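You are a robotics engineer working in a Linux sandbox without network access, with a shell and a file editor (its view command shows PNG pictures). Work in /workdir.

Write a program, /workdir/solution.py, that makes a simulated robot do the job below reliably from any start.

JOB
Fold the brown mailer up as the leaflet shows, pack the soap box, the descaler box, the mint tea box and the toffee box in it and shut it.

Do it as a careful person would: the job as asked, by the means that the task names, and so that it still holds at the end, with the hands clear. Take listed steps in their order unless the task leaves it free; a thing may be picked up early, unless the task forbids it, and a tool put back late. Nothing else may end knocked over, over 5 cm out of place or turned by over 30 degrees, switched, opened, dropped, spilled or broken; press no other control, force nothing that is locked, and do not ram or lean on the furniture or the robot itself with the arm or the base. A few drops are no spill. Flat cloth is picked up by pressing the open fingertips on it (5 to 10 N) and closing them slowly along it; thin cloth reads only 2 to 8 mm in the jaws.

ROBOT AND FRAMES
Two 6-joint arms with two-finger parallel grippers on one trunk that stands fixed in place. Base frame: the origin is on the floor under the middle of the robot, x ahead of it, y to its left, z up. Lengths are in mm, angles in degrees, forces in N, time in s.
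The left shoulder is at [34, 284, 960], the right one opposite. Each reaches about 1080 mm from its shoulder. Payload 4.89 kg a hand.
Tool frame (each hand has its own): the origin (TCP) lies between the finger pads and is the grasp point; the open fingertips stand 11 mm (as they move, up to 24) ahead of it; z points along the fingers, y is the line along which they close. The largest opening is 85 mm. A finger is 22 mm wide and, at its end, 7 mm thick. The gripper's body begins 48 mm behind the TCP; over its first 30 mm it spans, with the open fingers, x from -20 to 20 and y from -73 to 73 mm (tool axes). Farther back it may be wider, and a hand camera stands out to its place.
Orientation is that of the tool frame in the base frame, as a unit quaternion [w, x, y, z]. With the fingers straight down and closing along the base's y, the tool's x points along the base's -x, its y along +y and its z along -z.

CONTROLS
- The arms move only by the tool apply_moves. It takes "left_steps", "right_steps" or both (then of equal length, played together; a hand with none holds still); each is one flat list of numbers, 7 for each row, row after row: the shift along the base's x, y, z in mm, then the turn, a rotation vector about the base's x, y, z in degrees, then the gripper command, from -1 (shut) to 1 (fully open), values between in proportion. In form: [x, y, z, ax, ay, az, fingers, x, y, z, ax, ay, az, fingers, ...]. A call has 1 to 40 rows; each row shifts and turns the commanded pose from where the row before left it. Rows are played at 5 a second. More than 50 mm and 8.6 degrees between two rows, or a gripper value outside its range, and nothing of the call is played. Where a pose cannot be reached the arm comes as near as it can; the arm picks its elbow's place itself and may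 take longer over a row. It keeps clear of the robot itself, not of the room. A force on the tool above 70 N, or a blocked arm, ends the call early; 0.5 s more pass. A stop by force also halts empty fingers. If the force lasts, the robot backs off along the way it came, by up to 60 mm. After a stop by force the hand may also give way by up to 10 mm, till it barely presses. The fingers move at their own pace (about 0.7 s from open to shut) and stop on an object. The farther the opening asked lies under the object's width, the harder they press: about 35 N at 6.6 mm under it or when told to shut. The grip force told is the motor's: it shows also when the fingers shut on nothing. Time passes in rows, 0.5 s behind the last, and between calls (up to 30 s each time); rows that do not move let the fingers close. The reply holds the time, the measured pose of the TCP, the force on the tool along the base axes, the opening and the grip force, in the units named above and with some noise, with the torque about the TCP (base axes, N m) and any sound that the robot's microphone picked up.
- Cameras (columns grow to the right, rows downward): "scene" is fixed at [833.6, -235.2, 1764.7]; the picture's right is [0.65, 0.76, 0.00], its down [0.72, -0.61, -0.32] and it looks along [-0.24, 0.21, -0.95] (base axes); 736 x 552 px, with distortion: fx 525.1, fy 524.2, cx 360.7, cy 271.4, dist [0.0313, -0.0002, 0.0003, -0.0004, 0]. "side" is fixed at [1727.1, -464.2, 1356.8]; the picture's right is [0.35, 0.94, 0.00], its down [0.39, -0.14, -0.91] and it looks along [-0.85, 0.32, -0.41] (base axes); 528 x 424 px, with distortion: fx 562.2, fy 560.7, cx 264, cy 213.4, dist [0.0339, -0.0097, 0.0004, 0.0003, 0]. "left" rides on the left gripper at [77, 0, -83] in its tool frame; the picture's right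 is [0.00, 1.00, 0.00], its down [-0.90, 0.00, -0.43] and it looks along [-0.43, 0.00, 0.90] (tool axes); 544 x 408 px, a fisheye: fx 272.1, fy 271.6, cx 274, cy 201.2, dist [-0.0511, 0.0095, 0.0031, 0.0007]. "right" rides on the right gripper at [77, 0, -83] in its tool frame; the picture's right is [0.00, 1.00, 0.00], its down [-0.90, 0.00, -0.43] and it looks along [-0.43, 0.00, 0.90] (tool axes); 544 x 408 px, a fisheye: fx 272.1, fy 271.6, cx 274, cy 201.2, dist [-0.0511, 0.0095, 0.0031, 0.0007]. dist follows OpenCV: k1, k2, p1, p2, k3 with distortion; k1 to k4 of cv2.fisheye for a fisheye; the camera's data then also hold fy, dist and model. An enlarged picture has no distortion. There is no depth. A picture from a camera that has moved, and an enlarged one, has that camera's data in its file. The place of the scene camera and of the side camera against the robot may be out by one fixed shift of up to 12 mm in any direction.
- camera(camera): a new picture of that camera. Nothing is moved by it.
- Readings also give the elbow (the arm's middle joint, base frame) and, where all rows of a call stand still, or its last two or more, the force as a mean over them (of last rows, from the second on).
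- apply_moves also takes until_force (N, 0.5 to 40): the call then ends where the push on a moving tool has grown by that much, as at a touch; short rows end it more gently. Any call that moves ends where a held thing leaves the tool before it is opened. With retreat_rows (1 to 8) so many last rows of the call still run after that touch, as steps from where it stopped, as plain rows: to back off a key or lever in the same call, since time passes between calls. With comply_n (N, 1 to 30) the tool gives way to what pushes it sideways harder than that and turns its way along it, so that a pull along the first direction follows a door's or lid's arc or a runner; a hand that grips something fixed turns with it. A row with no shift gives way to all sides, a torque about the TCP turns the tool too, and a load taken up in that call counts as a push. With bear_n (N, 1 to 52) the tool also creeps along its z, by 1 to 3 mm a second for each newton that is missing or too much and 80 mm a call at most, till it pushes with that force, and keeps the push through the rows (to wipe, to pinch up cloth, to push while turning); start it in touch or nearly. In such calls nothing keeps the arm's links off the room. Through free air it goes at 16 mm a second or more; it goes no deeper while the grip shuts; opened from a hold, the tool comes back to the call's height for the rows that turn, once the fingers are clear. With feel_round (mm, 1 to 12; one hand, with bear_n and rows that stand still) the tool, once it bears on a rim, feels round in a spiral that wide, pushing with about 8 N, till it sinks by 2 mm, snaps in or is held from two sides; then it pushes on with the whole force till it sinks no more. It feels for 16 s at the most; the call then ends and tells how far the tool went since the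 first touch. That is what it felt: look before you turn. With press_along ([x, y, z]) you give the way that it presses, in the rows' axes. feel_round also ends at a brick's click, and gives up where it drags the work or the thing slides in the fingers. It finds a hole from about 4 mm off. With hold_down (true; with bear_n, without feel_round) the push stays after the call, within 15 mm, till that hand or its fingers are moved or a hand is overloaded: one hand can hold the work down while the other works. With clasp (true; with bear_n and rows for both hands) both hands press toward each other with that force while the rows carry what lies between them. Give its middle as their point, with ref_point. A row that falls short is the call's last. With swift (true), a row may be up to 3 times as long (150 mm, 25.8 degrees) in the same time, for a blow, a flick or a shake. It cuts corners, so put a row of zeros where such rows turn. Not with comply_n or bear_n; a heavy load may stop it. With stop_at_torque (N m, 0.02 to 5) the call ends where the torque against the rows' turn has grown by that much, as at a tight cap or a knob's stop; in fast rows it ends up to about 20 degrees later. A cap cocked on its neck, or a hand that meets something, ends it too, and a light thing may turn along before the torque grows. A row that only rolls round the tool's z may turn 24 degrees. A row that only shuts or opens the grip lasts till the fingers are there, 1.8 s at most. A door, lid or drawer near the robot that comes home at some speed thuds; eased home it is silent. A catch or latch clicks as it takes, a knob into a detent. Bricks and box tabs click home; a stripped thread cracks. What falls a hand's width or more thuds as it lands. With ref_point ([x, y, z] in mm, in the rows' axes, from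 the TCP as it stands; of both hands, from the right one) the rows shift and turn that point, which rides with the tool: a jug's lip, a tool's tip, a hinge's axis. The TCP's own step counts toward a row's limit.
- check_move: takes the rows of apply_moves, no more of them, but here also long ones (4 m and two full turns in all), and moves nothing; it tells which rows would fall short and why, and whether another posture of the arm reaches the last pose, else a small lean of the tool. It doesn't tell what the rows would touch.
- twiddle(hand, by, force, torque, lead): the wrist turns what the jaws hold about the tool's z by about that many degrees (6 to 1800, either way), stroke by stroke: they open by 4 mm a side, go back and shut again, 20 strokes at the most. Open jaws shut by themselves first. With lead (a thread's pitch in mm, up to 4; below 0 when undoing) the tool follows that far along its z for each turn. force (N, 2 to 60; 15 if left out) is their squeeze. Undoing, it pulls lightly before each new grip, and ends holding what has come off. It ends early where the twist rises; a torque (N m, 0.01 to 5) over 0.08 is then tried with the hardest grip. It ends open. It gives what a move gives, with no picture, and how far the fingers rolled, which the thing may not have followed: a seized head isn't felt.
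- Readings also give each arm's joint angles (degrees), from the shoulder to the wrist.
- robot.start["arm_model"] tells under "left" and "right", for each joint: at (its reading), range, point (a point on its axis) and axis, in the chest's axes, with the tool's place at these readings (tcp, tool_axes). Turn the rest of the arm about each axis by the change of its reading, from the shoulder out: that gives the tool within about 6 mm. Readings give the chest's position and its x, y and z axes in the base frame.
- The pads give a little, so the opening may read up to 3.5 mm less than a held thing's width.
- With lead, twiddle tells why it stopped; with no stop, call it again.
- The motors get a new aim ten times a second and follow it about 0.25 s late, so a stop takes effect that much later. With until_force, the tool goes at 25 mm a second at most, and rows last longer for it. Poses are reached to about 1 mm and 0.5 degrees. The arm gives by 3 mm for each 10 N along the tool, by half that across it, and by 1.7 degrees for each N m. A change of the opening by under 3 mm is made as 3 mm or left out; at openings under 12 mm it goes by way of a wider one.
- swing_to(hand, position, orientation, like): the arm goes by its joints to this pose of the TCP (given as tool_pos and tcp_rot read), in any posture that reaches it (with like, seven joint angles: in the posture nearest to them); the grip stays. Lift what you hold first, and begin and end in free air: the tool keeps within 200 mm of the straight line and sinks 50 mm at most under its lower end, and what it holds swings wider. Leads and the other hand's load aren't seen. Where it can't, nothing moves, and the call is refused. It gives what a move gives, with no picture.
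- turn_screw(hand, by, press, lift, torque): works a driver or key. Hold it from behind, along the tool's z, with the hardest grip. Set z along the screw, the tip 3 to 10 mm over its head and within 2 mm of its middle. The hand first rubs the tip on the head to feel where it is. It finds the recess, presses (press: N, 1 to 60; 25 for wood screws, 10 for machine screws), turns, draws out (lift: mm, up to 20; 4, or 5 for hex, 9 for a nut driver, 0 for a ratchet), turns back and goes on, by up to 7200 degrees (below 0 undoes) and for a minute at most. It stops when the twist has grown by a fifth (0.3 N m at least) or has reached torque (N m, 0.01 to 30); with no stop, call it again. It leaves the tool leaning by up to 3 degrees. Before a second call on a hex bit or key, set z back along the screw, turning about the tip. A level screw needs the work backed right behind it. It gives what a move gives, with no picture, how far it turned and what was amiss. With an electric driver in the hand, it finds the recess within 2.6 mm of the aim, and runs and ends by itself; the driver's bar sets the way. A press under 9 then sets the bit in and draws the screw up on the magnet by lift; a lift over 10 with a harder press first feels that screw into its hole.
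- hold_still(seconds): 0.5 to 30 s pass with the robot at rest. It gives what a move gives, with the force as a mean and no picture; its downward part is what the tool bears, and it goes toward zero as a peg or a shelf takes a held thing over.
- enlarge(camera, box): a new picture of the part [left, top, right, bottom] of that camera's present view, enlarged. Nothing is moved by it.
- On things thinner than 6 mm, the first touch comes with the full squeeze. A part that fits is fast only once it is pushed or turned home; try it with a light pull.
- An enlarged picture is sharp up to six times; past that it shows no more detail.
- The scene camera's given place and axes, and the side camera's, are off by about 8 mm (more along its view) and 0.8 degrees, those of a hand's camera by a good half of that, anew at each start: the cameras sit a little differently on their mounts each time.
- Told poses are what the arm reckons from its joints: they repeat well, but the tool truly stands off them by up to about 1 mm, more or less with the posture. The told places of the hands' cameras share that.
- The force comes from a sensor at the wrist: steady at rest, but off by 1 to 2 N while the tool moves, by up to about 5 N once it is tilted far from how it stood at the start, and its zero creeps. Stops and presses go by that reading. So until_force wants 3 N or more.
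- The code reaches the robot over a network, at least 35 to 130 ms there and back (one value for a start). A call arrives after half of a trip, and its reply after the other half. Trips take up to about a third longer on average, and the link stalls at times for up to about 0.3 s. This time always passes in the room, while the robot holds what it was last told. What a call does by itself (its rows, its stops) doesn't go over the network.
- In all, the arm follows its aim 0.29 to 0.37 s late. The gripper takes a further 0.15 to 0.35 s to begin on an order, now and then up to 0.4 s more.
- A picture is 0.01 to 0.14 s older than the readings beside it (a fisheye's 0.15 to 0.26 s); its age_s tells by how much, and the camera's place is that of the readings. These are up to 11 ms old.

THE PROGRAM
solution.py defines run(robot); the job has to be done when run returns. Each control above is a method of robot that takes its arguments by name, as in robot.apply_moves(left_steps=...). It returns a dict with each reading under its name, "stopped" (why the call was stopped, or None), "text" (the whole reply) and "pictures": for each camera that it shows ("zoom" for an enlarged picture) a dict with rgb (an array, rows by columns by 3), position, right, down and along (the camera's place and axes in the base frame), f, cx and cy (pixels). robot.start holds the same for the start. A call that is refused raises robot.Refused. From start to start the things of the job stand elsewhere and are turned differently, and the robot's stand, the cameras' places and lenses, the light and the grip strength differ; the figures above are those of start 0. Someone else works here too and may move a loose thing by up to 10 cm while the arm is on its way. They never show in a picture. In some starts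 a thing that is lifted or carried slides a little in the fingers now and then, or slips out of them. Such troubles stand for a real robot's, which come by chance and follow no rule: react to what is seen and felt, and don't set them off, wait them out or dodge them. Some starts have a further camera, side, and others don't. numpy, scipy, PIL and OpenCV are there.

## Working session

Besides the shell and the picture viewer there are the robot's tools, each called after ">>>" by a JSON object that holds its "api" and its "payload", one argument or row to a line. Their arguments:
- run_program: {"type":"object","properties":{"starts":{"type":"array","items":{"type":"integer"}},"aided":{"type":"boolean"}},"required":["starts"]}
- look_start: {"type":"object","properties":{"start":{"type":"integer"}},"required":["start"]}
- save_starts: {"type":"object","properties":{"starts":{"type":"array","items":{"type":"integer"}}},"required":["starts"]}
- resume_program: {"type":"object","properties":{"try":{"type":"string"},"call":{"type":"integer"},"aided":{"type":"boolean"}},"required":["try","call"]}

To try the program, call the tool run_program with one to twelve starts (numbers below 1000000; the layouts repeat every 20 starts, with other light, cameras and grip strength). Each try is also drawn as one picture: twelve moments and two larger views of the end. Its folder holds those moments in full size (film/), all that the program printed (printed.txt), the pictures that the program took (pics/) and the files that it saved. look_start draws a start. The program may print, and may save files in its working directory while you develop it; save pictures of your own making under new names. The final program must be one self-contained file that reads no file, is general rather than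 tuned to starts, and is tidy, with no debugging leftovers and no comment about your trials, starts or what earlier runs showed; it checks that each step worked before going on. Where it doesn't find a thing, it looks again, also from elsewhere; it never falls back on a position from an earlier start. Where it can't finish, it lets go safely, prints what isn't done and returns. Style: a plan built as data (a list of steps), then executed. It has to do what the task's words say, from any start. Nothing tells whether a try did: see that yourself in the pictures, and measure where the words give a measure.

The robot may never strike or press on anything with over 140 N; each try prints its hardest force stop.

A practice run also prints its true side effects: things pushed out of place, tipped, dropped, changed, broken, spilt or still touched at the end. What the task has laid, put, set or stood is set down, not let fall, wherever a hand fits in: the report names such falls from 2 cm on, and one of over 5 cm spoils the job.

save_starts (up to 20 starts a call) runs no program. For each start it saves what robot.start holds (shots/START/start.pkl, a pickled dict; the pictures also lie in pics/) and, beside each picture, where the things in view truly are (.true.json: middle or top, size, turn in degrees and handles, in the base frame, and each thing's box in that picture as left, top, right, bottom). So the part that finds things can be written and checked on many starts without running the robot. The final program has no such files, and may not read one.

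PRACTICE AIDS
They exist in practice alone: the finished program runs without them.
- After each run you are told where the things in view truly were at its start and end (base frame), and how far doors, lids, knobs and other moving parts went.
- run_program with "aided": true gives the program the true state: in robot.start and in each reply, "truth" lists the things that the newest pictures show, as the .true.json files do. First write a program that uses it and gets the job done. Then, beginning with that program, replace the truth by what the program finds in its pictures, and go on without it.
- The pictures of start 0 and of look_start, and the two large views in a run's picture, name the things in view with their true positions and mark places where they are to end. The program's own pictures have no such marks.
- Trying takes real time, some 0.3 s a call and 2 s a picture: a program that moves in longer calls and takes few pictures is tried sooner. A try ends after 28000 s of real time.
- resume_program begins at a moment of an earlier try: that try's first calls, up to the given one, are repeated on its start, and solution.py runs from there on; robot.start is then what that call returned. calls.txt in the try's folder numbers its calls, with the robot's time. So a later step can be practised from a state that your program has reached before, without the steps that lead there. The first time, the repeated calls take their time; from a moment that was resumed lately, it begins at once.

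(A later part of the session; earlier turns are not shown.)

View /workdir/m067.png

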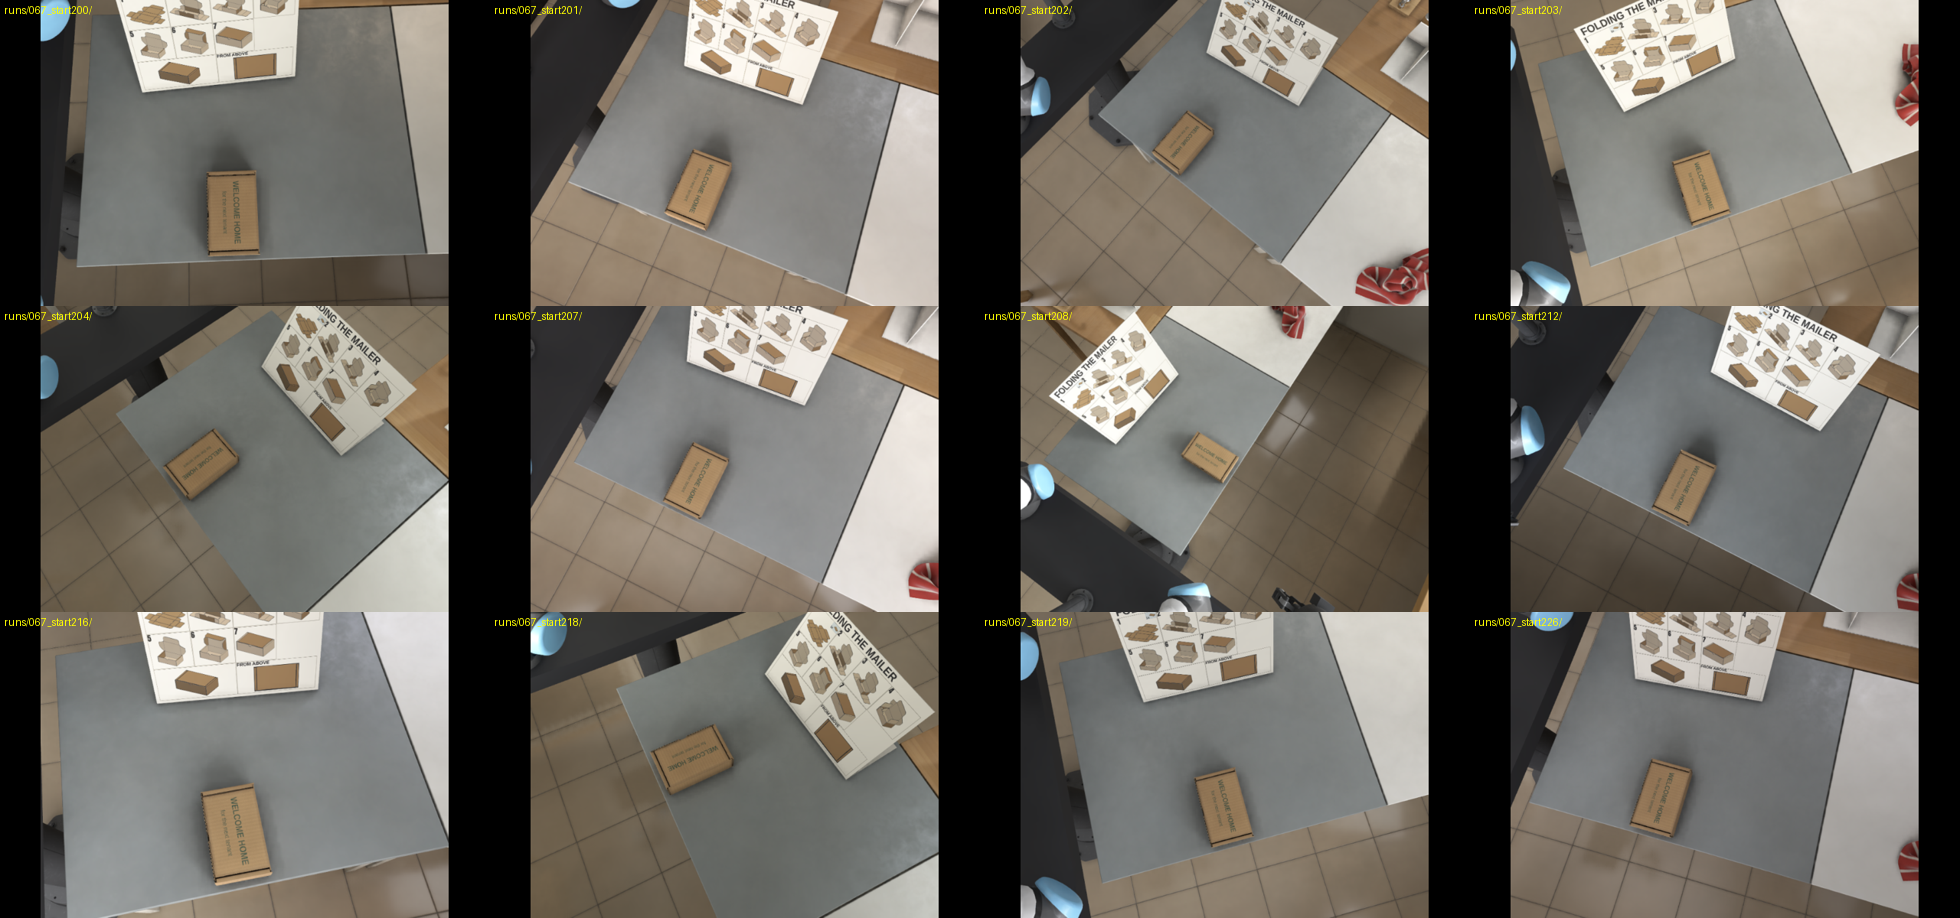

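>>> {"api": "run_program", "payload": {
  "starts": [205,209,210,211,213,214,215,217,246,227,221,232]
}}

```text
start 205: the program ran to its end; ended at 977 s after 531 calls; force stops 0; side effects: none; picture: runs/068_start205/film.png
truly, at the start (base frame, mm): brown mailer middle [666.0, -83.0, 741.0], turned 7.0 degrees; soap box middle [470.0, 40.0, 749.0], turned -59.0 degrees; brown mailer inside top [666.0, -79.0, 743.0], turned 7.0 degrees; descaler box middle [369.0, -123.0, 748.0], turned 152.0 degrees; mint tea box middle [992.0, -144.0, 749.0], turned -117.0 degrees; toffee box middle [963.0, -20.0, 748.0], turned -101.0 degrees; leaflet middle [710.0, 331.0, 873.0], turned -3.0 degrees; brown mailer tuck flap middle [636.0, 177.0, 741.0], turned to -0.0 degrees (shut 90.0, open 0.0); brown mailer front wall middle [676.0, -171.0, 741.0], turned to 0.0 degrees (shut 90.0, open 0.0); brown mailer left lid wing middle [537.0, 82.0, 741.0], turned to 0.0 degrees (shut 90.0, open 0.0); brown mailer lid middle [646.0, 94.0, 741.0], turned to -0.0 degrees (shut 90.0, open 0.0); brown mailer left front ear middle [556.0, -184.0, 741.0], turned to -0.0 degrees (shut 90.0, open 0.0); brown mailer right front ear middle [797.0, -156.0, 741.0], turned to -0.0 degrees (shut 90.0, open 0.0); brown mailer left back ear middle [536.0, -9.0, 741.0], turned to 0.0 degrees (shut 90.0, open 0.0); brown mailer back wall middle [656.0, 7.0, 741.0], turned to -0.0 degrees (shut 90.0, open 0.0); brown mailer right lid wing middle [755.0, 107.0, 741.0], turned to 0.0 degrees (shut 90.0, open 0.0)
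truly, at the end (base frame, mm): brown mailer middle [596.0, -131.0, 741.0], turned -91.0 degrees; soap box middle [626.0, -89.0, 752.0], turned -92.0 degrees; brown mailer inside top [600.0, -131.0, 743.0], turned -91.0 degrees; descaler box middle [622.0, -170.0, 751.0], turned -91.0 degrees; mint tea box middle [573.0, -90.0, 752.0], turned 89.0 degrees; toffee box middle [573.0, -170.0, 751.0], turned 89.0 degrees
truly, parts that move: brown mailer tuck flap turns from 90 (shut) to 0 (open) degrees: -0 at the start, -0 to 115.2 on the way, 90.2 at the end; brown mailer front wall turns from 90 (shut) to 0 (open) degrees: 0 at the start, 0 to 143.9 on the way, 89.2 at the end; brown mailer left lid wing turns from 90 (shut) to 0 (open) degrees: 0 at the start, 0 to 159.2 on the way, 94.1 at the end; brown mailer lid turns from 90 (shut) to 0 (open) degrees: -0 at the start, -33.3 to 89.5 on the way, 89.5 at the end; brown mailer left front ear turns from 90 (shut) to 0 (open) degrees: -0 at the start, -21.1 to 153.7 on the way, 89.5 at the end; brown mailer right front ear turns from 90 (shut) to 0 (open) degrees: -0 at the start, -21.1 to 154.1 on the way, 89.5 at the end; brown mailer left back ear turns from 90 (shut) to 0 (open) degrees: 0 at the start, -22.5 to 151.2 on the way, 90 at the end; brown mailer back wall turns from 90 (shut) to 0 (open) degrees: -0 at the start, -0 to 145.9 on the way, 90.1 at the end
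Trying to put the mint tea box ready: no room to put the box
The mailer is folded, packed and shut.

start 209: the program ran to its end; ended at 907 s after 501 calls; force stops 0; side effects: none; picture: runs/068_start209/film.png
truly, at the start (base frame, mm): brown mailer middle [675.0, -66.0, 741.0], turned -20.0 degrees; soap box middle [447.0, -163.0, 749.0], turned 67.0 degrees; brown mailer inside top [677.0, -62.0, 743.0], turned -20.0 degrees; descaler box middle [363.0, 83.0, 748.0], turned -143.0 degrees; mint tea box middle [1002.0, -89.0, 749.0], turned -147.0 degrees; toffee box middle [996.0, 62.0, 748.0], turned -132.0 degrees; leaflet middle [686.0, 348.0, 873.0], turned 0.0 degrees; brown mailer left lid wing middle [635.0, 140.0, 741.0], turned to 0.0 degrees (shut 90.0, open 0.0); brown mailer left back ear middle [592.0, 59.0, 741.0], turned to 0.0 degrees (shut 90.0, open 0.0); brown mailer left front ear middle [531.0, -106.0, 741.0], turned to -0.0 degrees (shut 90.0, open 0.0); brown mailer front wall middle [644.0, -149.0, 741.0], turned to 0.0 degrees (shut 90.0, open 0.0); brown mailer left inner wall middle [491.0, 2.0, 741.0], turned to 0.0 degrees (shut 90.0, open 0.0); brown mailer left wall top middle [523.0, -9.0, 741.0], turned to 0.0 degrees (shut 90.0, open 0.0); brown mailer left outer wall middle [554.0, -21.0, 741.0], turned to -0.0 degrees (shut 90.0, open 0.0); brown mailer lid middle [737.0, 101.0, 741.0], turned to -0.0 degrees (shut 90.0, open 0.0); brown mailer tuck flap middle [766.0, 180.0, 741.0], turned to -0.0 degrees (shut 90.0, open 0.0)
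truly, at the end (base frame, mm): brown mailer middle [600.0, -134.0, 741.0], turned -90.0 degrees; soap box middle [628.0, -91.0, 752.0], turned -92.0 degrees; brown mailer inside top [604.0, -134.0, 743.0], turned -90.0 degrees; descaler box middle [628.0, -173.0, 751.0], turned 90.0 degrees; mint tea box middle [577.0, -92.0, 752.0], turned 89.0 degrees; toffee box middle [578.0, -173.0, 751.0], turned 90.0 degrees
truly, parts that move: brown mailer left lid wing turns from 90 (shut) to 0 (open) degrees: 0 at the start, 0 to 161.1 on the way, 95.4 at the end; brown mailer left back ear turns from 90 (shut) to 0 (open) degrees: 0 at the start, -23.2 to 149.9 on the way, 89.7 at the end; brown mailer left front ear turns from 90 (shut) to 0 (open) degrees: -0 at the start, -22.4 to 151.3 on the way, 89.5 at the end; brown mailer front wall turns from 90 (shut) to 0 (open) degrees: 0 at the start, 0 to 144.4 on the way, 89.3 at the end; brown mailer left inner wall turns from 90 (shut) to 0 (open) degrees: 0 at the start, 0 to 109.8 on the way, 86.8 at the end; brown mailer left wall top turns from 90 (shut) to 0 (open) degrees: 0 at the start, -0.9 to 98.6 on the way, 92.5 at the end; brown mailer left outer wall turns from 90 (shut) to 0 (open) degrees: -0 at the start, -0.2 to 90.4 on the way, 89.6 at the end; brown mailer lid turns from 90 (shut) to 0 (open) degrees: -0 at the start, -34.7 to 90.1 on the way, 90.1 at the end
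The mailer is folded, packed and shut.

start 210: the program ran to its end; ended at 966 s after 522 calls; force stops 0; side effects: none; picture: runs/068_start210/film.png
truly, at the start (base frame, mm): brown mailer middle [690.0, -101.0, 741.0], turned -8.0 degrees; soap box middle [282.0, -29.0, 749.0], turned 151.0 degrees; brown mailer inside top [691.0, -97.0, 743.0], turned -8.0 degrees; descaler box middle [472.0, 104.0, 748.0], turned -76.0 degrees; mint tea box middle [867.0, 147.0, 749.0], turned -116.0 degrees; toffee box middle [1005.0, 90.0, 748.0], turned 75.0 degrees; leaflet middle [571.0, 332.0, 873.0], turned 1.0 degrees; brown mailer front wall middle [678.0, -189.0, 741.0], turned to 0.0 degrees (shut 90.0, open 0.0); brown mailer right front ear middle [798.0, -205.0, 741.0], turned to -0.0 degrees (shut 90.0, open 0.0); brown mailer left front ear middle [558.0, -171.0, 741.0], turned to -0.0 degrees (shut 90.0, open 0.0); brown mailer tuck flap middle [727.0, 158.0, 741.0], turned to -0.0 degrees (shut 90.0, open 0.0); brown mailer right outer wall middle [818.0, -119.0, 741.0], turned to -0.0 degrees (shut 90.0, open 0.0); brown mailer right wall top middle [852.0, -123.0, 741.0], turned to 0.0 degrees (shut 90.0, open 0.0); brown mailer left lid wing middle [607.0, 91.0, 741.0], turned to 0.0 degrees (shut 90.0, open 0.0); brown mailer right inner wall middle [885.0, -128.0, 741.0], turned to 0.0 degrees (shut 90.0, open 0.0); brown mailer lid middle [715.0, 75.0, 741.0], turned to -0.0 degrees (shut 90.0, open 0.0)
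truly, at the end (base frame, mm): brown mailer middle [598.0, -133.0, 741.0], turned -90.0 degrees; soap box middle [627.0, -91.0, 752.0], turned -90.0 degrees; brown mailer inside top [602.0, -133.0, 743.0], turned -90.0 degrees; descaler box middle [625.0, -172.0, 751.0], turned 91.0 degrees; mint tea box middle [576.0, -91.0, 752.0], turned 90.0 degrees; toffee box middle [579.0, -171.0, 751.0], turned 90.0 degrees; leaflet middle [571.0, 332.0, 873.0], turned 1.0 degrees
truly, parts that move: brown mailer front wall turns from 90 (shut) to 0 (open) degrees: 0 at the start, 0 to 144.8 on the way, 89.2 at the end; brown mailer right front ear turns from 90 (shut) to 0 (open) degrees: -0 at the start, -23.4 to 155.5 on the way, 89.5 at the end; brown mailer left front ear turns from 90 (shut) to 0 (open) degrees: -0 at the start, -23.4 to 153.7 on the way, 89.5 at the end; brown mailer tuck flap turns from 90 (shut) to 0 (open) degrees: -0 at the start, -0.1 to 114.7 on the way, 89.5 at the end; brown mailer right outer wall turns from 90 (shut) to 0 (open) degrees: -0 at the start, -2 to 90.4 on the way, 89.6 at the end; brown mailer right wall top turns from 90 (shut) to 0 (open) degrees: 0 at the start, 0 to 98.3 on the way, 86.9 at the end; brown mailer left lid wing turns from 90 (shut) to 0 (open) degrees: 0 at the start, 0 to 158.2 on the way, 93.5 at the end; brown mailer right inner wall turns from 90 (shut) to 0 (open) degrees: 0 at the start, 0 to 109.2 on the way, 92.4 at the end
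The mailer is folded, packed and shut.

start 211: the program ran to its end; ended at 939 s after 526 calls; force stops 0; side effects: none; picture: runs/068_start211/film.png
truly, at the start (base frame, mm): brown mailer middle [679.0, 74.0, 741.0], turned 149.0 degrees; soap box middle [381.0, -16.0, 749.0], turned -126.0 degrees; brown mailer inside top [677.0, 70.0, 743.0], turned 149.0 degrees; descaler box middle [379.0, 102.0, 748.0], turned 139.0 degrees; mint tea box middle [1063.0, -135.0, 749.0], turned 2.0 degrees; toffee box middle [965.0, -43.0, 748.0], turned -50.0 degrees; brown mailer left lid wing middle [680.0, -136.0, 741.0], turned to 0.0 degrees (shut 90.0, open 0.0); leaflet middle [769.0, 328.0, 873.0], turned -3.0 degrees; brown mailer right front ear middle [621.0, 212.0, 741.0], turned to -0.0 degrees (shut 90.0, open 0.0); brown mailer right inner wall middle [511.0, 175.0, 741.0], turned to 0.0 degrees (shut 90.0, open 0.0); brown mailer right wall top middle [540.0, 158.0, 741.0], turned to 0.0 degrees (shut 90.0, open 0.0); brown mailer tuck flap middle [543.0, -150.0, 741.0], turned to -0.0 degrees (shut 90.0, open 0.0); brown mailer right outer wall middle [569.0, 141.0, 741.0], turned to -0.0 degrees (shut 90.0, open 0.0); brown mailer lid middle [587.0, -78.0, 741.0], turned to -0.0 degrees (shut 90.0, open 0.0); brown mailer left back ear middle [737.0, -65.0, 741.0], turned to 0.0 degrees (shut 90.0, open 0.0); brown mailer right back ear middle [530.0, 61.0, 741.0], turned to 0.0 degrees (shut 90.0, open 0.0)
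truly, at the end (base frame, mm): brown mailer middle [598.0, -136.0, 741.0], turned -91.0 degrees; soap box middle [623.0, -93.0, 752.0], turned 89.0 degrees; brown mailer inside top [602.0, -136.0, 743.0], turned -91.0 degrees; descaler box middle [623.0, -174.0, 751.0], turned 89.0 degrees; mint tea box middle [574.0, -94.0, 752.0], turned -91.0 degrees; toffee box middle [575.0, -173.0, 751.0], turned -91.0 degrees
truly, parts that move: brown mailer left lid wing turns from 90 (shut) to 0 (open) degrees: 0 at the start, 0 to 160 on the way, 94.5 at the end; brown mailer right front ear turns from 90 (shut) to 0 (open) degrees: -0 at the start, -22.7 to 151.3 on the way, 89.5 at the end; brown mailer right inner wall turns from 90 (shut) to 0 (open) degrees: 0 at the start, 0 to 110.6 on the way, 91.2 at the end; brown mailer right wall top turns from 90 (shut) to 0 (open) degrees: 0 at the start, 0 to 98.3 on the way, 88.2 at the end; brown mailer tuck flap turns from 90 (shut) to 0 (open) degrees: -0 at the start, -0.6 to 116 on the way, 89.9 at the end; brown mailer right outer wall turns from 90 (shut) to 0 (open) degrees: -0 at the start, -2 to 90.4 on the way, 89.5 at the end; brown mailer lid turns from 90 (shut) to 0 (open) degrees: -0 at the start, -34.6 to 89.8 on the way, 89.8 at the end; brown mailer left back ear turns from 90 (shut) to 0 (open) degrees: 0 at the start, -18.7 to 148.1 on the way, 89.5 at the end
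The mailer is folded, packed and shut.

start 213: the program ran to its end; ended at 926 s after 515 calls; force stops 0; side effects: none; picture: runs/068_start213/film.png
truly, at the start (base frame, mm): brown mailer middle [676.0, -103.0, 741.0], turned -20.0 degrees; soap box middle [392.0, -59.0, 749.0], turned -102.0 degrees; brown mailer inside top [677.0, -99.0, 743.0], turned -20.0 degrees; descaler box middle [414.0, -180.0, 748.0], turned -129.0 degrees; mint tea box middle [989.0, 121.0, 749.0], turned -117.0 degrees; toffee box middle [956.0, -44.0, 748.0], turned -145.0 degrees; brown mailer right front ear middle [760.0, -227.0, 741.0], turned to -0.0 degrees (shut 90.0, open 0.0); brown mailer front wall middle [646.0, -187.0, 741.0], turned to 0.0 degrees (shut 90.0, open 0.0); brown mailer left lid wing middle [633.0, 102.0, 741.0], turned to 0.0 degrees (shut 90.0, open 0.0); brown mailer left back ear middle [591.0, 21.0, 741.0], turned to 0.0 degrees (shut 90.0, open 0.0); brown mailer right outer wall middle [797.0, -146.0, 741.0], turned to -0.0 degrees (shut 90.0, open 0.0); leaflet middle [760.0, 319.0, 873.0], turned -7.0 degrees; brown mailer right wall top middle [829.0, -157.0, 741.0], turned to 0.0 degrees (shut 90.0, open 0.0); brown mailer left inner wall middle [491.0, -37.0, 741.0], turned to 0.0 degrees (shut 90.0, open 0.0); brown mailer left wall top middle [522.0, -48.0, 741.0], turned to 0.0 degrees (shut 90.0, open 0.0); brown mailer right inner wall middle [861.0, -169.0, 741.0], turned to 0.0 degrees (shut 90.0, open 0.0)
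truly, at the end (base frame, mm): brown mailer middle [596.0, -134.0, 741.0], turned -91.0 degrees; soap box middle [625.0, -93.0, 752.0], turned 88.0 degrees; brown mailer inside top [600.0, -134.0, 743.0], turned -91.0 degrees; descaler box middle [622.0, -174.0, 751.0], turned 89.0 degrees; mint tea box middle [575.0, -92.0, 752.0], turned 89.0 degrees; toffee box middle [575.0, -172.0, 751.0], turned 88.0 degrees
truly, parts that move: brown mailer right front ear turns from 90 (shut) to 0 (open) degrees: -0 at the start, -24.1 to 148.3 on the way, 89.5 at the end; brown mailer front wall turns from 90 (shut) to 0 (open) degrees: 0 at the start, 0 to 145 on the way, 89.2 at the end; brown mailer left lid wing turns from 90 (shut) to 0 (open) degrees: 0 at the start, 0 to 161.1 on the way, 95.2 at the end; brown mailer left back ear turns from 90 (shut) to 0 (open) degrees: 0 at the start, -24.6 to 151.4 on the way, 89.5 at the end; brown mailer right outer wall turns from 90 (shut) to 0 (open) degrees: -0 at the start, -2 to 90.4 on the way, 89.5 at the end; brown mailer right wall top turns from 90 (shut) to 0 (open) degrees: 0 at the start, 0 to 98.3 on the way, 89.3 at the end; brown mailer left inner wall turns from 90 (shut) to 0 (open) degrees: 0 at the start, 0 to 109 on the way, 85.8 at the end; brown mailer left wall top turns from 90 (shut) to 0 (open) degrees: 0 at the start, -0.9 to 99 on the way, 93.5 at the end
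Trying to put the mint tea box ready: the mint tea box is not to be seen as expected
The mailer is folded, packed and shut.

start 214: the program ran to its end; ended at 912 s after 501 calls; force stops 0; side effects: none; picture: runs/068_start214/film.png
truly, at the start (base frame, mm): brown mailer middle [649.0, -125.0, 741.0], turned -12.0 degrees; soap box middle [326.0, 112.0, 749.0], turned 175.0 degrees; brown mailer inside top [650.0, -121.0, 743.0], turned -12.0 degrees; descaler box middle [515.0, 134.0, 748.0], turned 95.0 degrees; mint tea box middle [979.0, -124.0, 749.0], turned 102.0 degrees; toffee box middle [940.0, 43.0, 748.0], turned 25.0 degrees; leaflet middle [581.0, 340.0, 873.0], turned 0.0 degrees; brown mailer left lid wing middle [579.0, 72.0, 741.0], turned to 0.0 degrees (shut 90.0, open 0.0); brown mailer right front ear middle [749.0, -236.0, 741.0], turned to -0.0 degrees (shut 90.0, open 0.0); brown mailer front wall middle [630.0, -212.0, 741.0], turned to 0.0 degrees (shut 90.0, open 0.0); brown mailer tuck flap middle [704.0, 131.0, 741.0], turned to -0.0 degrees (shut 90.0, open 0.0); brown mailer left back ear middle [549.0, -13.0, 741.0], turned to 0.0 degrees (shut 90.0, open 0.0); brown mailer lid middle [686.0, 49.0, 741.0], turned to -0.0 degrees (shut 90.0, open 0.0); brown mailer right outer wall middle [775.0, -152.0, 741.0], turned to -0.0 degrees (shut 90.0, open 0.0); brown mailer right wall top middle [808.0, -159.0, 741.0], turned to 0.0 degrees (shut 90.0, open 0.0); brown mailer left front ear middle [512.0, -186.0, 741.0], turned to -0.0 degrees (shut 90.0, open 0.0)
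truly, at the end (base frame, mm): brown mailer middle [598.0, -136.0, 741.0], turned -91.0 degrees; soap box middle [625.0, -94.0, 752.0], turned -91.0 degrees; brown mailer inside top [602.0, -136.0, 743.0], turned -91.0 degrees; descaler box middle [624.0, -175.0, 751.0], turned -90.0 degrees; mint tea box middle [575.0, -94.0, 752.0], turned -91.0 degrees; toffee box middle [576.0, -175.0, 751.0], turned -90.0 degrees; leaflet middle [581.0, 340.0, 873.0], turned 0.0 degrees
truly, parts that move: brown mailer left lid wing turns from 90 (shut) to 0 (open) degrees: 0 at the start, 0 to 159.4 on the way, 94.2 at the end; brown mailer right front ear turns from 90 (shut) to 0 (open) degrees: -0 at the start, -19.5 to 154.9 on the way, 89.5 at the end; brown mailer front wall turns from 90 (shut) to 0 (open) degrees: 0 at the start, 0 to 143.4 on the way, 89.3 at the end; brown mailer tuck flap turns from 90 (shut) to 0 (open) degrees: -0 at the start, -0 to 115.6 on the way, 89.8 at the end; brown mailer left back ear turns from 90 (shut) to 0 (open) degrees: 0 at the start, -24.8 to 148.2 on the way, 89.5 at the end; brown mailer lid turns from 90 (shut) to 0 (open) degrees: -0 at the start, -34.2 to 89.9 on the way, 89.8 at the end; brown mailer right outer wall turns from 90 (shut) to 0 (open) degrees: -0 at the start, -2 to 90.4 on the way, 89.6 at the end; brown mailer right wall top turns from 90 (shut) to 0 (open) degrees: 0 at the start, 0 to 98.7 on the way, 91.4 at the end
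The mailer is folded, packed and shut.

start 215: the program ran to its end; ended at 897 s after 501 calls; force stops 1, the hardest at 70 N; side effects: none; picture: runs/068_start215/film.png
truly, at the start (base frame, mm): brown mailer middle [594.0, -102.0, 741.0], turned -8.0 degrees; soap box middle [427.0, 130.0, 749.0], turned 32.0 degrees; brown mailer inside top [595.0, -98.0, 743.0], turned -8.0 degrees; descaler box middle [278.0, -98.0, 748.0], turned 69.0 degrees; mint tea box middle [969.0, -142.0, 749.0], turned 171.0 degrees; toffee box middle [893.0, 64.0, 748.0], turned -83.0 degrees; leaflet middle [577.0, 334.0, 873.0], turned 4.0 degrees; brown mailer front wall middle [582.0, -191.0, 741.0], turned to 0.0 degrees (shut 90.0, open 0.0); brown mailer right front ear middle [702.0, -207.0, 741.0], turned to -0.0 degrees (shut 90.0, open 0.0); brown mailer left front ear middle [462.0, -172.0, 741.0], turned to -0.0 degrees (shut 90.0, open 0.0); brown mailer tuck flap middle [632.0, 157.0, 741.0], turned to -0.0 degrees (shut 90.0, open 0.0); brown mailer lid middle [620.0, 73.0, 741.0], turned to -0.0 degrees (shut 90.0, open 0.0); brown mailer left lid wing middle [511.0, 90.0, 741.0], turned to 0.0 degrees (shut 90.0, open 0.0); brown mailer right outer wall middle [722.0, -121.0, 741.0], turned to -0.0 degrees (shut 90.0, open 0.0); brown mailer left outer wall middle [467.0, -84.0, 741.0], turned to -0.0 degrees (shut 90.0, open 0.0); brown mailer right wall top middle [756.0, -126.0, 741.0], turned to 0.0 degrees (shut 90.0, open 0.0)
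truly, at the end (base frame, mm): brown mailer middle [598.0, -135.0, 741.0], turned -90.0 degrees; soap box middle [628.0, -93.0, 752.0], turned -91.0 degrees; brown mailer inside top [602.0, -135.0, 743.0], turned -90.0 degrees; descaler box middle [625.0, -174.0, 751.0], turned -89.0 degrees; mint tea box middle [575.0, -94.0, 752.0], turned 90.0 degrees; toffee box middle [575.0, -173.0, 751.0], turned -90.0 degrees; leaflet middle [577.0, 334.0, 873.0], turned 4.0 degrees
truly, parts that move: brown mailer front wall turns from 90 (shut) to 0 (open) degrees: 0 at the start, 0 to 144.1 on the way, 89.2 at the end; brown mailer right front ear turns from 90 (shut) to 0 (open) degrees: -0 at the start, -21.5 to 152.3 on the way, 89.5 at the end; brown mailer left front ear turns from 90 (shut) to 0 (open) degrees: -0 at the start, -21.5 to 153.2 on the way, 89.5 at the end; brown mailer tuck flap turns from 90 (shut) to 0 (open) degrees: -0 at the start, -0 to 117.8 on the way, 89.8 at the end; brown mailer lid turns from 90 (shut) to 0 (open) degrees: -0 at the start, -34.4 to 89.8 on the way, 89.8 at the end; brown mailer left lid wing turns from 90 (shut) to 0 (open) degrees: 0 at the start, 0 to 158.4 on the way, 93.6 at the end; brown mailer right outer wall turns from 90 (shut) to 0 (open) degrees: -0 at the start, -2 to 90.4 on the way, 89.5 at the end; brown mailer left outer wall turns from 90 (shut) to 0 (open) degrees: -0 at the start, -0.1 to 90.4 on the way, 89.5 at the end
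Trying to feel the table's height: the arm was stopped: stopped in row 16 (right hand): the force on the tool passed its limit at 70 N (the readings are from after the stop); the commanded pose is now the measured one
Trying to put the mint tea box ready: the mint tea box is not to be seen as expected
Trying to put the mint tea box ready: the mint tea box is not to be seen as expected
The mailer is folded, packed and shut.

start 217: the program ran to its end; ended at 1002 s after 525 calls; force stops 0; side effects: none; picture: runs/068_start217/film.png
truly, at the start (base frame, mm): brown mailer middle [604.0, 20.0, 741.0], turned 36.0 degrees; soap box middle [298.0, 27.0, 749.0], turned -129.0 degrees; brown mailer inside top [601.0, 23.0, 743.0], turned 36.0 degrees; descaler box middle [339.0, 278.0, 748.0], turned -124.0 degrees; mint tea box middle [868.0, 54.0, 749.0], turned 13.0 degrees; toffee box middle [941.0, 167.0, 748.0], turned 124.0 degrees; leaflet middle [710.0, 387.0, 873.0], turned 0.0 degrees; brown mailer right lid wing middle [586.0, 229.0, 741.0], turned to 0.0 degrees (shut 90.0, open 0.0); brown mailer left front ear middle [559.0, -123.0, 741.0], turned to -0.0 degrees (shut 90.0, open 0.0); brown mailer left wall top middle [473.0, -77.0, 741.0], turned to 0.0 degrees (shut 90.0, open 0.0); brown mailer left outer wall middle [500.0, -56.0, 741.0], turned to -0.0 degrees (shut 90.0, open 0.0); brown mailer left inner wall middle [446.0, -96.0, 741.0], turned to 0.0 degrees (shut 90.0, open 0.0); brown mailer tuck flap middle [448.0, 231.0, 741.0], turned to -0.0 degrees (shut 90.0, open 0.0); brown mailer lid middle [498.0, 163.0, 741.0], turned to -0.0 degrees (shut 90.0, open 0.0); brown mailer right back ear middle [649.0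, 163.0, 741.0], turned to 0.0 degrees (shut 90.0, open 0.0); brown mailer front wall middle [657.0, -51.0, 741.0], turned to 0.0 degrees (shut 90.0, open 0.0)
truly, at the end (base frame, mm): brown mailer middle [599.0, -81.0, 741.0], turned -90.0 degrees; soap box middle [629.0, -39.0, 752.0], turned 90.0 degrees; brown mailer inside top [603.0, -81.0, 743.0], turned -90.0 degrees; descaler box middle [627.0, -119.0, 751.0], turned 90.0 degrees; mint tea box middle [577.0, -39.0, 752.0], turned -91.0 degrees; toffee box middle [577.0, -119.0, 751.0], turned -91.0 degrees
truly, parts that move: brown mailer right lid wing turns from 90 (shut) to 0 (open) degrees: 0 at the start, 0 to 157.6 on the way, 92.8 at the end; brown mailer left front ear turns from 90 (shut) to 0 (open) degrees: -0 at the start, -22.2 to 153.7 on the way, 89.5 at the end; brown mailer left wall top turns from 90 (shut) to 0 (open) degrees: 0 at the start, -0.9 to 98 on the way, 87.6 at the end; brown mailer left outer wall turns from 90 (shut) to 0 (open) degrees: -0 at the start, -0.6 to 90.4 on the way, 89.6 at the end; brown mailer left inner wall turns from 90 (shut) to 0 (open) degrees: 0 at the start, 0 to 110.4 on the way, 91.8 at the end; brown mailer tuck flap turns from 90 (shut) to 0 (open) degrees: -0 at the start, -0.2 to 115 on the way, 90 at the end; brown mailer lid turns from 90 (shut) to 0 (open) degrees: -0 at the start, -33.2 to 89.7 on the way, 89.7 at the end; brown mailer right back ear turns from 90 (shut) to 0 (open) degrees: 0 at the start, -18.1 to 148.8 on the way, 89.5 at the end
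The mailer is folded, packed and shut.

start 246: the program ran to its end; ended at 1043 s after 579 calls; force stops 0; side effects: none; picture: runs/068_start246/film.png
truly, at the start (base frame, mm): brown mailer middle [732.0, 11.0, 741.0], turned 53.0 degrees; soap box middle [382.0, -87.0, 749.0], turned 98.0 degrees; brown mailer inside top [729.0, 13.0, 743.0], turned 53.0 degrees; descaler box middle [421.0, 19.0, 748.0], turned 146.0 degrees; mint tea box middle [898.0, 255.0, 749.0], turned -147.0 degrees; toffee box middle [996.0, 48.0, 748.0], turned 28.0 degrees; leaflet middle [590.0, 381.0, 873.0], turned 5.0 degrees; brown mailer tuck flap middle [524.0, 169.0, 741.0], turned to -0.0 degrees (shut 90.0, open 0.0); brown mailer left inner wall middle [614.0, -145.0, 741.0], turned to 0.0 degrees (shut 90.0, open 0.0); brown mailer left front ear middle [730.0, -139.0, 741.0], turned to -0.0 degrees (shut 90.0, open 0.0); brown mailer left wall top middle [634.0, -119.0, 741.0], turned to 0.0 degrees (shut 90.0, open 0.0); brown mailer lid middle [591.0, 118.0, 741.0], turned to -0.0 degrees (shut 90.0, open 0.0); brown mailer left outer wall middle [655.0, -92.0, 741.0], turned to -0.0 degrees (shut 90.0, open 0.0); brown mailer right lid wing middle [656.0, 206.0, 741.0], turned to 0.0 degrees (shut 90.0, open 0.0); brown mailer left lid wing middle [524.0, 31.0, 741.0], turned to 0.0 degrees (shut 90.0, open 0.0); brown mailer back wall middle [661.0, 65.0, 741.0], turned to -0.0 degrees (shut 90.0, open 0.0)
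truly, at the end (base frame, mm): brown mailer middle [599.0, -83.0, 741.0], turned -90.0 degrees; soap box middle [628.0, -40.0, 752.0], turned -91.0 degrees; brown mailer inside top [603.0, -83.0, 743.0], turned -90.0 degrees; descaler box middle [626.0, -122.0, 751.0], turned 89.0 degrees; mint tea box middle [577.0, -41.0, 752.0], turned 89.0 degrees; toffee box middle [578.0, -121.0, 751.0], turned -91.0 degrees; leaflet middle [590.0, 381.0, 873.0], turned 5.0 degrees
truly, parts that move: brown mailer tuck flap turns from 90 (shut) to 0 (open) degrees: -0 at the start, -0.2 to 115.6 on the way, 89.7 at the end; brown mailer left inner wall turns from 90 (shut) to 0 (open) degrees: 0 at the start, 0 to 110.6 on the way, 86.9 at the end; brown mailer left front ear turns from 90 (shut) to 0 (open) degrees: -0 at the start, -21.6 to 153.2 on the way, 89.5 at the end; brown mailer left wall top turns from 90 (shut) to 0 (open) degrees: 0 at the start, -0.8 to 98.7 on the way, 92.4 at the end; brown mailer lid turns from 90 (shut) to 0 (open) degrees: -0 at the start, -33.1 to 89.9 on the way, 89.9 at the end; brown mailer left outer wall turns from 90 (shut) to 0 (open) degrees: -0 at the start, -0.4 to 90.4 on the way, 89.6 at the end; brown mailer right lid wing turns from 90 (shut) to 0 (open) degrees: 0 at the start, 0 to 158 on the way, 93.1 at the end; brown mailer left lid wing turns from 90 (shut) to 0 (open) degrees: 0 at the start, 0 to 159.6 on the way, 94.3 at the end
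The mailer is folded, packed and shut.

start 227: the program ran to its end; ended at 994 s after 540 calls; force stops 0; side effects: none; picture: runs/068_start227/film.png
truly, at the start (base frame, mm): brown mailer middle [616.0, -46.0, 741.0], turned -32.0 degrees; soap box middle [304.0, -139.0, 749.0], turned -83.0 degrees; brown mailer inside top [618.0, -43.0, 743.0], turned -32.0 degrees; descaler box middle [352.0, 91.0, 748.0], turned 107.0 degrees; mint tea box middle [994.0, -120.0, 749.0], turned 145.0 degrees; toffee box middle [951.0, 16.0, 748.0], turned -163.0 degrees; leaflet middle [586.0, 322.0, 873.0], turned 4.0 degrees; brown mailer right front ear middle [672.0, -185.0, 741.0], turned to -0.0 degrees (shut 90.0, open 0.0); brown mailer left lid wing middle [618.0, 163.0, 741.0], turned to 0.0 degrees (shut 90.0, open 0.0); brown mailer front wall middle [569.0, -122.0, 741.0], turned to 0.0 degrees (shut 90.0, open 0.0); brown mailer left back ear middle [560.0, 93.0, 741.0], turned to 0.0 degrees (shut 90.0, open 0.0); brown mailer right outer wall middle [726.0, -115.0, 741.0], turned to -0.0 degrees (shut 90.0, open 0.0); brown mailer right wall top middle [755.0, -132.0, 741.0], turned to 0.0 degrees (shut 90.0, open 0.0); brown mailer right inner wall middle [783.0, -150.0, 741.0], turned to 0.0 degrees (shut 90.0, open 0.0); brown mailer lid middle [710.0, 104.0, 741.0], turned to -0.0 degrees (shut 90.0, open 0.0); brown mailer tuck flap middle [755.0, 176.0, 741.0], turned to -0.0 degrees (shut 90.0, open 0.0)
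truly, at the end (base frame, mm): brown mailer middle [600.0, -135.0, 741.0], turned -90.0 degrees; soap box middle [630.0, -95.0, 752.0], turned 89.0 degrees; brown mailer inside top [604.0, -135.0, 743.0], turned -90.0 degrees; descaler box middle [627.0, -176.0, 751.0], turned -90.0 degrees; mint tea box middle [578.0, -94.0, 752.0], turned 90.0 degrees; toffee box middle [579.0, -175.0, 751.0], turned -90.0 degrees; leaflet middle [586.0, 322.0, 873.0], turned 4.0 degrees
truly, parts that move: brown mailer right front ear turns from 90 (shut) to 0 (open) degrees: -0 at the start, -22.8 to 155.1 on the way, 89.5 at the end; brown mailer left lid wing turns from 90 (shut) to 0 (open) degrees: 0 at the start, 0 to 161.8 on the way, 95.8 at the end; brown mailer front wall turns from 90 (shut) to 0 (open) degrees: 0 at the start, 0 to 144.6 on the way, 89.3 at the end; brown mailer left back ear turns from 90 (shut) to 0 (open) degrees: 0 at the start, -24.6 to 151.3 on the way, 89.5 at the end; brown mailer right outer wall turns from 90 (shut) to 0 (open) degrees: -0 at the start, -2 to 90.4 on the way, 89.5 at the end; brown mailer right wall top turns from 90 (shut) to 0 (open) degrees: 0 at the start, 0 to 98.6 on the way, 89.5 at the end; brown mailer right inner wall turns from 90 (shut) to 0 (open) degrees: 0 at the start, 0 to 109.4 on the way, 89.8 at the end; brown mailer lid turns from 90 (shut) to 0 (open) degrees: -0 at the start, -33 to 90.1 on the way, 90 at the end
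Trying to put the descaler box ready: the descaler box is not to be seen as expected
The mailer is folded, packed and shut.

start 221: the program ran to its end; ended at 980 s after 544 calls; force stops 0; side effects: none; picture: runs/068_start221/film.png
truly, at the start (base frame, mm): brown mailer middle [681.0, -97.0, 741.0], turned 35.0 degrees; soap box middle [330.0, -59.0, 749.0], turned -22.0 degrees; brown mailer inside top [679.0, -94.0, 743.0], turned 35.0 degrees; descaler box middle [420.0, 142.0, 748.0], turned -25.0 degrees; mint tea box middle [997.0, -136.0, 749.0], turned -43.0 degrees; toffee box middle [809.0, 192.0, 748.0], turned -21.0 degrees; leaflet middle [582.0, 346.0, 873.0], turned 1.0 degrees; brown mailer left front ear middle [633.0, -239.0, 741.0], turned to -0.0 degrees (shut 90.0, open 0.0); brown mailer front wall middle [733.0, -170.0, 741.0], turned to 0.0 degrees (shut 90.0, open 0.0); brown mailer left outer wall middle [576.0, -171.0, 741.0], turned to -0.0 degrees (shut 90.0, open 0.0); brown mailer left wall top middle [548.0, -191.0, 741.0], turned to 0.0 degrees (shut 90.0, open 0.0); brown mailer right lid wing middle [668.0, 112.0, 741.0], turned to 0.0 degrees (shut 90.0, open 0.0); brown mailer left inner wall middle [521.0, -210.0, 741.0], turned to 0.0 degrees (shut 90.0, open 0.0); brown mailer right front ear middle [831.0, -99.0, 741.0], turned to -0.0 degrees (shut 90.0, open 0.0); brown mailer left back ear middle [532.0, -95.0, 741.0], turned to 0.0 degrees (shut 90.0, open 0.0); brown mailer back wall middle [630.0, -24.0, 741.0], turned to -0.0 degrees (shut 90.0, open 0.0)
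truly, at the end (base frame, mm): brown mailer middle [596.0, -134.0, 741.0], turned -90.0 degrees; soap box middle [623.0, -93.0, 752.0], turned 89.0 degrees; brown mailer inside top [600.0, -134.0, 743.0], turned -90.0 degrees; descaler box middle [625.0, -173.0, 751.0], turned -90.0 degrees; mint tea box middle [573.0, -92.0, 752.0], turned 89.0 degrees; toffee box middle [573.0, -173.0, 751.0], turned -90.0 degrees; leaflet middle [582.0, 346.0, 873.0], turned 1.0 degrees
truly, parts that move: brown mailer left front ear turns from 90 (shut) to 0 (open) degrees: -0 at the start, -21.8 to 152.9 on the way, 89.5 at the end; brown mailer front wall turns from 90 (shut) to 0 (open) degrees: 0 at the start, 0 to 144.2 on the way, 89.3 at the end; brown mailer left outer wall turns from 90 (shut) to 0 (open) degrees: -0 at the start, -0.3 to 90.4 on the way, 89.6 at the end; brown mailer left wall top turns from 90 (shut) to 0 (open) degrees: 0 at the start, -0.9 to 98.9 on the way, 92.5 at the end; brown mailer right lid wing turns from 90 (shut) to 0 (open) degrees: 0 at the start, 0 to 158 on the way, 93.3 at the end; brown mailer left inner wall turns from 90 (shut) to 0 (open) degrees: 0 at the start, 0 to 109.8 on the way, 86.8 at the end; brown mailer right front ear turns from 90 (shut) to 0 (open) degrees: -0 at the start, -21.8 to 151.7 on the way, 89.5 at the end; brown mailer left back ear turns from 90 (shut) to 0 (open) degrees: 0 at the start, -22 to 152.3 on the way, 90 at the end
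Trying to pack the mint tea box: the mint tea box is not in the jaws
The mailer is folded, packed and shut.

start 232: the program ran to its end; ended at 1066 s after 561 calls; force stops 0; side effects: none; picture: runs/068_start232/film.png
truly, at the start (base frame, mm): brown mailer middle [659.0, -203.0, 741.0], turned -27.0 degrees; soap box middle [313.0, 8.0, 749.0], turned -77.0 degrees; brown mailer inside top [661.0, -200.0, 743.0], turned -27.0 degrees; descaler box middle [293.0, -137.0, 748.0], turned 121.0 degrees; mint tea box middle [929.0, -19.0, 749.0], turned 152.0 degrees; toffee box middle [933.0, 82.0, 748.0], turned -172.0 degrees; brown mailer front wall middle [619.0, -283.0, 741.0], turned to 0.0 degrees (shut 90.0, open 0.0); brown mailer left front ear middle [511.0, -228.0, 741.0], turned to -0.0 degrees (shut 90.0, open 0.0); brown mailer right front ear middle [728.0, -336.0, 741.0], turned to -0.0 degrees (shut 90.0, open 0.0); brown mailer left outer wall middle [543.0, -146.0, 741.0], turned to -0.0 degrees (shut 90.0, open 0.0); leaflet middle [702.0, 233.0, 873.0], turned -1.0 degrees; brown mailer left wall top middle [513.0, -131.0, 741.0], turned to 0.0 degrees (shut 90.0, open 0.0); brown mailer right outer wall middle [774.0, -261.0, 741.0], turned to -0.0 degrees (shut 90.0, open 0.0); brown mailer left inner wall middle [483.0, -116.0, 741.0], turned to 0.0 degrees (shut 90.0, open 0.0); brown mailer left lid wing middle [641.0, 5.0, 741.0], turned to 0.0 degrees (shut 90.0, open 0.0); brown mailer right wall top middle [805.0, -276.0, 741.0], turned to 0.0 degrees (shut 90.0, open 0.0)
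truly, at the end (base frame, mm): brown mailer middle [597.0, -234.0, 741.0], turned -90.0 degrees; soap box middle [626.0, -192.0, 752.0], turned 90.0 degrees; brown mailer inside top [601.0, -234.0, 743.0], turned -90.0 degrees; descaler box middle [625.0, -274.0, 751.0], turned -90.0 degrees; mint tea box middle [574.0, -194.0, 752.0], turned -90.0 degrees; toffee box middle [576.0, -273.0, 751.0], turned 89.0 degrees; brown mailer right wall top middle [596.0, -330.0, 803.0], turned to 86.7 degrees (shut 90.0, open 0.0); brown mailer right front ear middle [563.0, -329.0, 771.0], turned to 89.5 degrees (shut 90.0, open 0.0); brown mailer right outer wall middle [596.0, -333.0, 772.0], turned to 89.6 degrees (shut 90.0, open 0.0); brown mailer right lid wing middle [596.0, -320.0, 779.0], turned to 93.3 degrees (shut 90.0, open 0.0); brown mailer right inner wall middle [596.0, -326.0, 773.0], turned to 92.7 degrees (shut 90.0, open 0.0)
truly, parts that move: brown mailer front wall turns from 90 (shut) to 0 (open) degrees: 0 at the start, 0 to 144 on the way, 89.3 at the end; brown mailer left front ear turns from 90 (shut) to 0 (open) degrees: -0 at the start, -21.2 to 155.2 on the way, 89.5 at the end; brown mailer right front ear turns from 90 (shut) to 0 (open) degrees: -0 at the start, -21.2 to 155.3 on the way, 89.5 at the end; brown mailer left outer wall turns from 90 (shut) to 0 (open) degrees: -0 at the start, -0.3 to 90.4 on the way, 89.6 at the end; brown mailer left wall top turns from 90 (shut) to 0 (open) degrees: 0 at the start, -0.8 to 98.1 on the way, 92.6 at the end; brown mailer right outer wall turns from 90 (shut) to 0 (open) degrees: -0 at the start, -2 to 90.4 on the way, 89.6 at the end; brown mailer left inner wall turns from 90 (shut) to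 0 (open) degrees: 0 at the start, 0 to 109.1 on the way, 86.7 at the end; brown mailer left lid wing turns from 90 (shut) to 0 (open) degrees: 0 at the start, 0 to 159.9 on the way, 94.7 at the end
Trying to put the mint tea box ready: no room to put the box
Trying to fold the left outer wall up: the left outer wall has not stayed folded
Trying to pack the mint tea box: the mint tea box is not in the jaws
The mailer is folded, packed and shut.
```

```bash
cd /workdir && head -40 runs/068_start215/calls.txt | cut -c1-420; ls runs/068_start215 runs/068_start215/pics | head -40; grep -n "table's height" solution.py
```

```text
1 3.5 s apply_moves
2 4.6 s hold_still
3 4.7 s camera
4 6.8 s hold_still
5 6.8 s camera
6 11.0 s apply_moves
7 14.7 s apply_moves
8 15.6 s apply_moves
9 17.1 s apply_moves
10 21.0 s apply_moves
11 22.1 s hold_still
12 22.1 s camera
13 26.4 s apply_moves
14 30.0 s apply_moves
15 31.2 s apply_moves
16 33.5 s apply_moves
17 34.6 s hold_still
18 34.7 s camera
19 38.2 s apply_moves
20 39.3 s hold_still
21 39.4 s camera
22 42.3 s apply_moves
23 43.3 s hold_still
24 43.4 s camera
25 50.0 s apply_moves
26 51.1 s hold_still
27 51.1 s enlarge
28 55.9 s apply_moves
29 57.0 s hold_still
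30 57.1 s camera
31 61.8 s apply_moves
32 63.6 s hold_still
33 63.6 s camera
34 71.8 s apply_moves
35 72.9 s hold_still
36 73.0 s camera
37 74.3 s apply_moves
38 75.4 s hold_still
39 75.5 s camera
40 76.8 s apply_moves
runs/068_start215:
calls.txt
film
film.png
pics
printed.txt
solution.py

runs/068_start215/pics:
000_left.json
000_left.png
000_right.json
000_right.png
000_scene.json
000_scene.png
000_side.json
000_side.png
003_scene.json
003_scene.png
005_scene.json
005_scene.png
014_scene.json
014_scene.png
021_right.json
021_right.png
025_right.json
025_right.png
029_right.json
029_right.png
033_zoom.json
033_zoom.png
037_left.json
037_left.png
041_scene.json
041_scene.png
045_right.json
045_right.png
048_right.json
048_right.png
056_scene.json
1511:    ("feel the table's height", touch_table),
```

```bash
cd /workdir && cat job.py
```

```text
# ---------------------------------------------------------------- the state of the job

HAND_OF = {-1: 'left', 1: 'right'}
STATION_X = 596     # the mailer is folded this far ahead, its lid away from the robot, its right side off the table
OVERHUNG, SUPPORTED = 45, 115   # how far its middle lies within the table's edge
OVER_TRAY = to(0, 0, 130, 270, (0, -8), 85)


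class Job:
    def __init__(self, robot):
        self.arms, self.table = Arms(robot), Table()
        self.eyes = Eyes(self.arms, self.table)
        self.mailer, self.leaflet = new_mailer(), new_leaflet()
        self.boxes = {name: Box(name) for name in BOXES}
        self.holder = None      # the hand that pinches the front wall
        self.carrier = None     # the hand that holds a box
        self.errand = None      # the thing that a hand is after, and the pose that it aims at
        self.source = None      # the pose in which it took the box
        self.folds = {}         # the angles at which the creases should rest
        self.locked = set()     # panels that can no longer swing
        self.inset = OVERHUNG

    def station(self):
        return np.array([STATION_X, self.table.right + self.inset, -90])

    def work_at(self, place=(0, 0, 0)):
        """From here on the hands' waypoints are given in the frame of this place on the table."""
        self.arms.frame = self.table.frame(place)
        return self.arms

    def go_home(self, *hands):
        arms = self.work_at()
        away = [hand for hand in hands or HANDS if np.abs(arms.aim[hand] - HOME[hand]).max() > 5]
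        if away:
            arms.travel({hand: arms.frame.pose_into(HOME[hand]) for hand in away})

    def spreads(self, thing):
        if thing.name in BOXES:
            return {**LOOSE, 'z': 4} if self.locked else LOOSE
        if not self.table.measured:     # the scene camera's height is not yet known
            return {**LOOSE, ('scene', 2): 12}
        return {**LOOSE, **{key: 8 for key in self.folds if key not in self.locked}}

    def find(self, thing, cameras):
        views = self.eyes.look(cameras, thing)
        if not self.eyes.find(thing, views, self.spreads(thing), trust=0.2 * (thing.name in BOXES)):
            raise Failed('the %s is not to be seen as expected' % thing.name)

    def expect(self, folds):
        self.folds.update(folds)
        self.mailer.state.update(self.folds)

    def locate(self, cameras=CAMERAS):
        """Finds the mailer and makes its frame the working one. A hand that pinches the front wall tells where that is."""
        self.expect({})
        self.find(self.mailer, cameras)
        arms = self.work_at(self.mailer.place)
        offset = arms.tip(self.holder)[1] + 59 if self.holder else 0
        if abs(offset) > 12:
            raise Failed('the front wall has slipped from the jaws')
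        self.mailer.place = *arms.frame.out([0, offset, 0])[:2], wrap(arms.frame.yaw)
        return self.work_at(self.mailer.place)

    def check_unmoved(self, cameras=CAMERAS):
        place = self.mailer.place
        self.locate(cameras)
        if np.abs(self.mailer.place - place).max() > 8:
            raise Failed('the mailer has moved')

    def seek(self, thing):
        """Looks for a thing all over the table, first from above and then with the right hand's camera."""
        self.go_home()
        self.expect({})
        posts = [to(x, self.table.right + y, 320, 180, (0, 0), 85) for y in (100, 280) for x in (400, 620, 840)]
        if self.locked and thing.name in BOXES:
            posts.insert(0, Frame([*self.mailer.place[:2], 0], self.mailer.place[2]).pose_out(OVER_TRAY))
        posts = [post for post in posts if self.arms.free('right', post)]
        views = self.eyes.look(['scene'])
        while not self.eyes.find(thing, views, self.spreads(thing), 0.55):
            if not posts:
                raise Failed('the %s is nowhere to be seen' % thing.name)
            self.arms.travel({'right': posts.pop(0)})
            views = self.eyes.look(['right'])


def find_table(job):
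    job.seek(job.mailer)
    job.eyes.measure_table(job.mailer)


def touch_table(job):
    job.go_home()
    job.eyes.look(['scene'])
    spots = GRID[(distance_from(job.eyes.bare_table() < 1) > 45) & (job.table.inside(GRID) > 50)]
    poses = (to(*spot, 25, 180, (0, 0), 0) for spot in spots[np.linalg.norm(spots - job.station()[:2], axis=1).argsort()])
    pose = next((pose for pose in poses if job.arms.free('right', raised(pose, 100), raised(pose, -25))), None)
    if pose is None:
        raise Failed('no bare spot on the table')
    job.arms.travel({'right': pose})
    job.table.level += job.arms.feel('right', 50, pace=2)
    job.work_at().go('right', to(z=100))


def calibrate(job):
    """Finds how the three cameras sit on their mounts, from views of the flat mailer."""
    arms, views = job.work_at(), []
    x, y, _ = job.table.frame(job.mailer.place).out([*BALANCE, 0])
    for pose in (to(x + 30, y - 40, 230, 180), to(x, y - 20, 200, 265), to(x - 110, y - 30, 170, 330)):
        arms.go('right', to(lean=(0, 0), jaws=85), pose)
        views += job.eyes.look(['right'], job.mailer)
    job.go_home('right')
    views += job.eyes.look(['scene'], job.mailer)
    arms.travel({'left': to(x - 60, y, 260, 180, (0, 0), 85)})
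    views += job.eyes.look(['left'], job.mailer)
    job.go_home('left')
    play = {(camera, axis): (8 if axis < 3 else 0.8) / (1 if camera == 'scene' else 2) for camera, axis in job.eyes.mounts}
    if not job.eyes.find(job.mailer, views, {**LOOSE, **play}, 0.88):
        raise Failed('the views of the mailer do not agree')


def survey(job):
    find_table(job)
    for thing in (job.leaflet, *job.boxes.values()):
        if not job.eyes.find(thing, [job.eyes.overview], share=0.4 if thing is job.leaflet else 0.6):
            job.seek(thing)
    corners = job.table.frame(job.leaflet.place).out(LEAFLET)
    job.arms.obstacles = np.vstack([balls(*ends, 3, 22) for ends in np.linspace(corners[:2], corners[2:], 17)])
```

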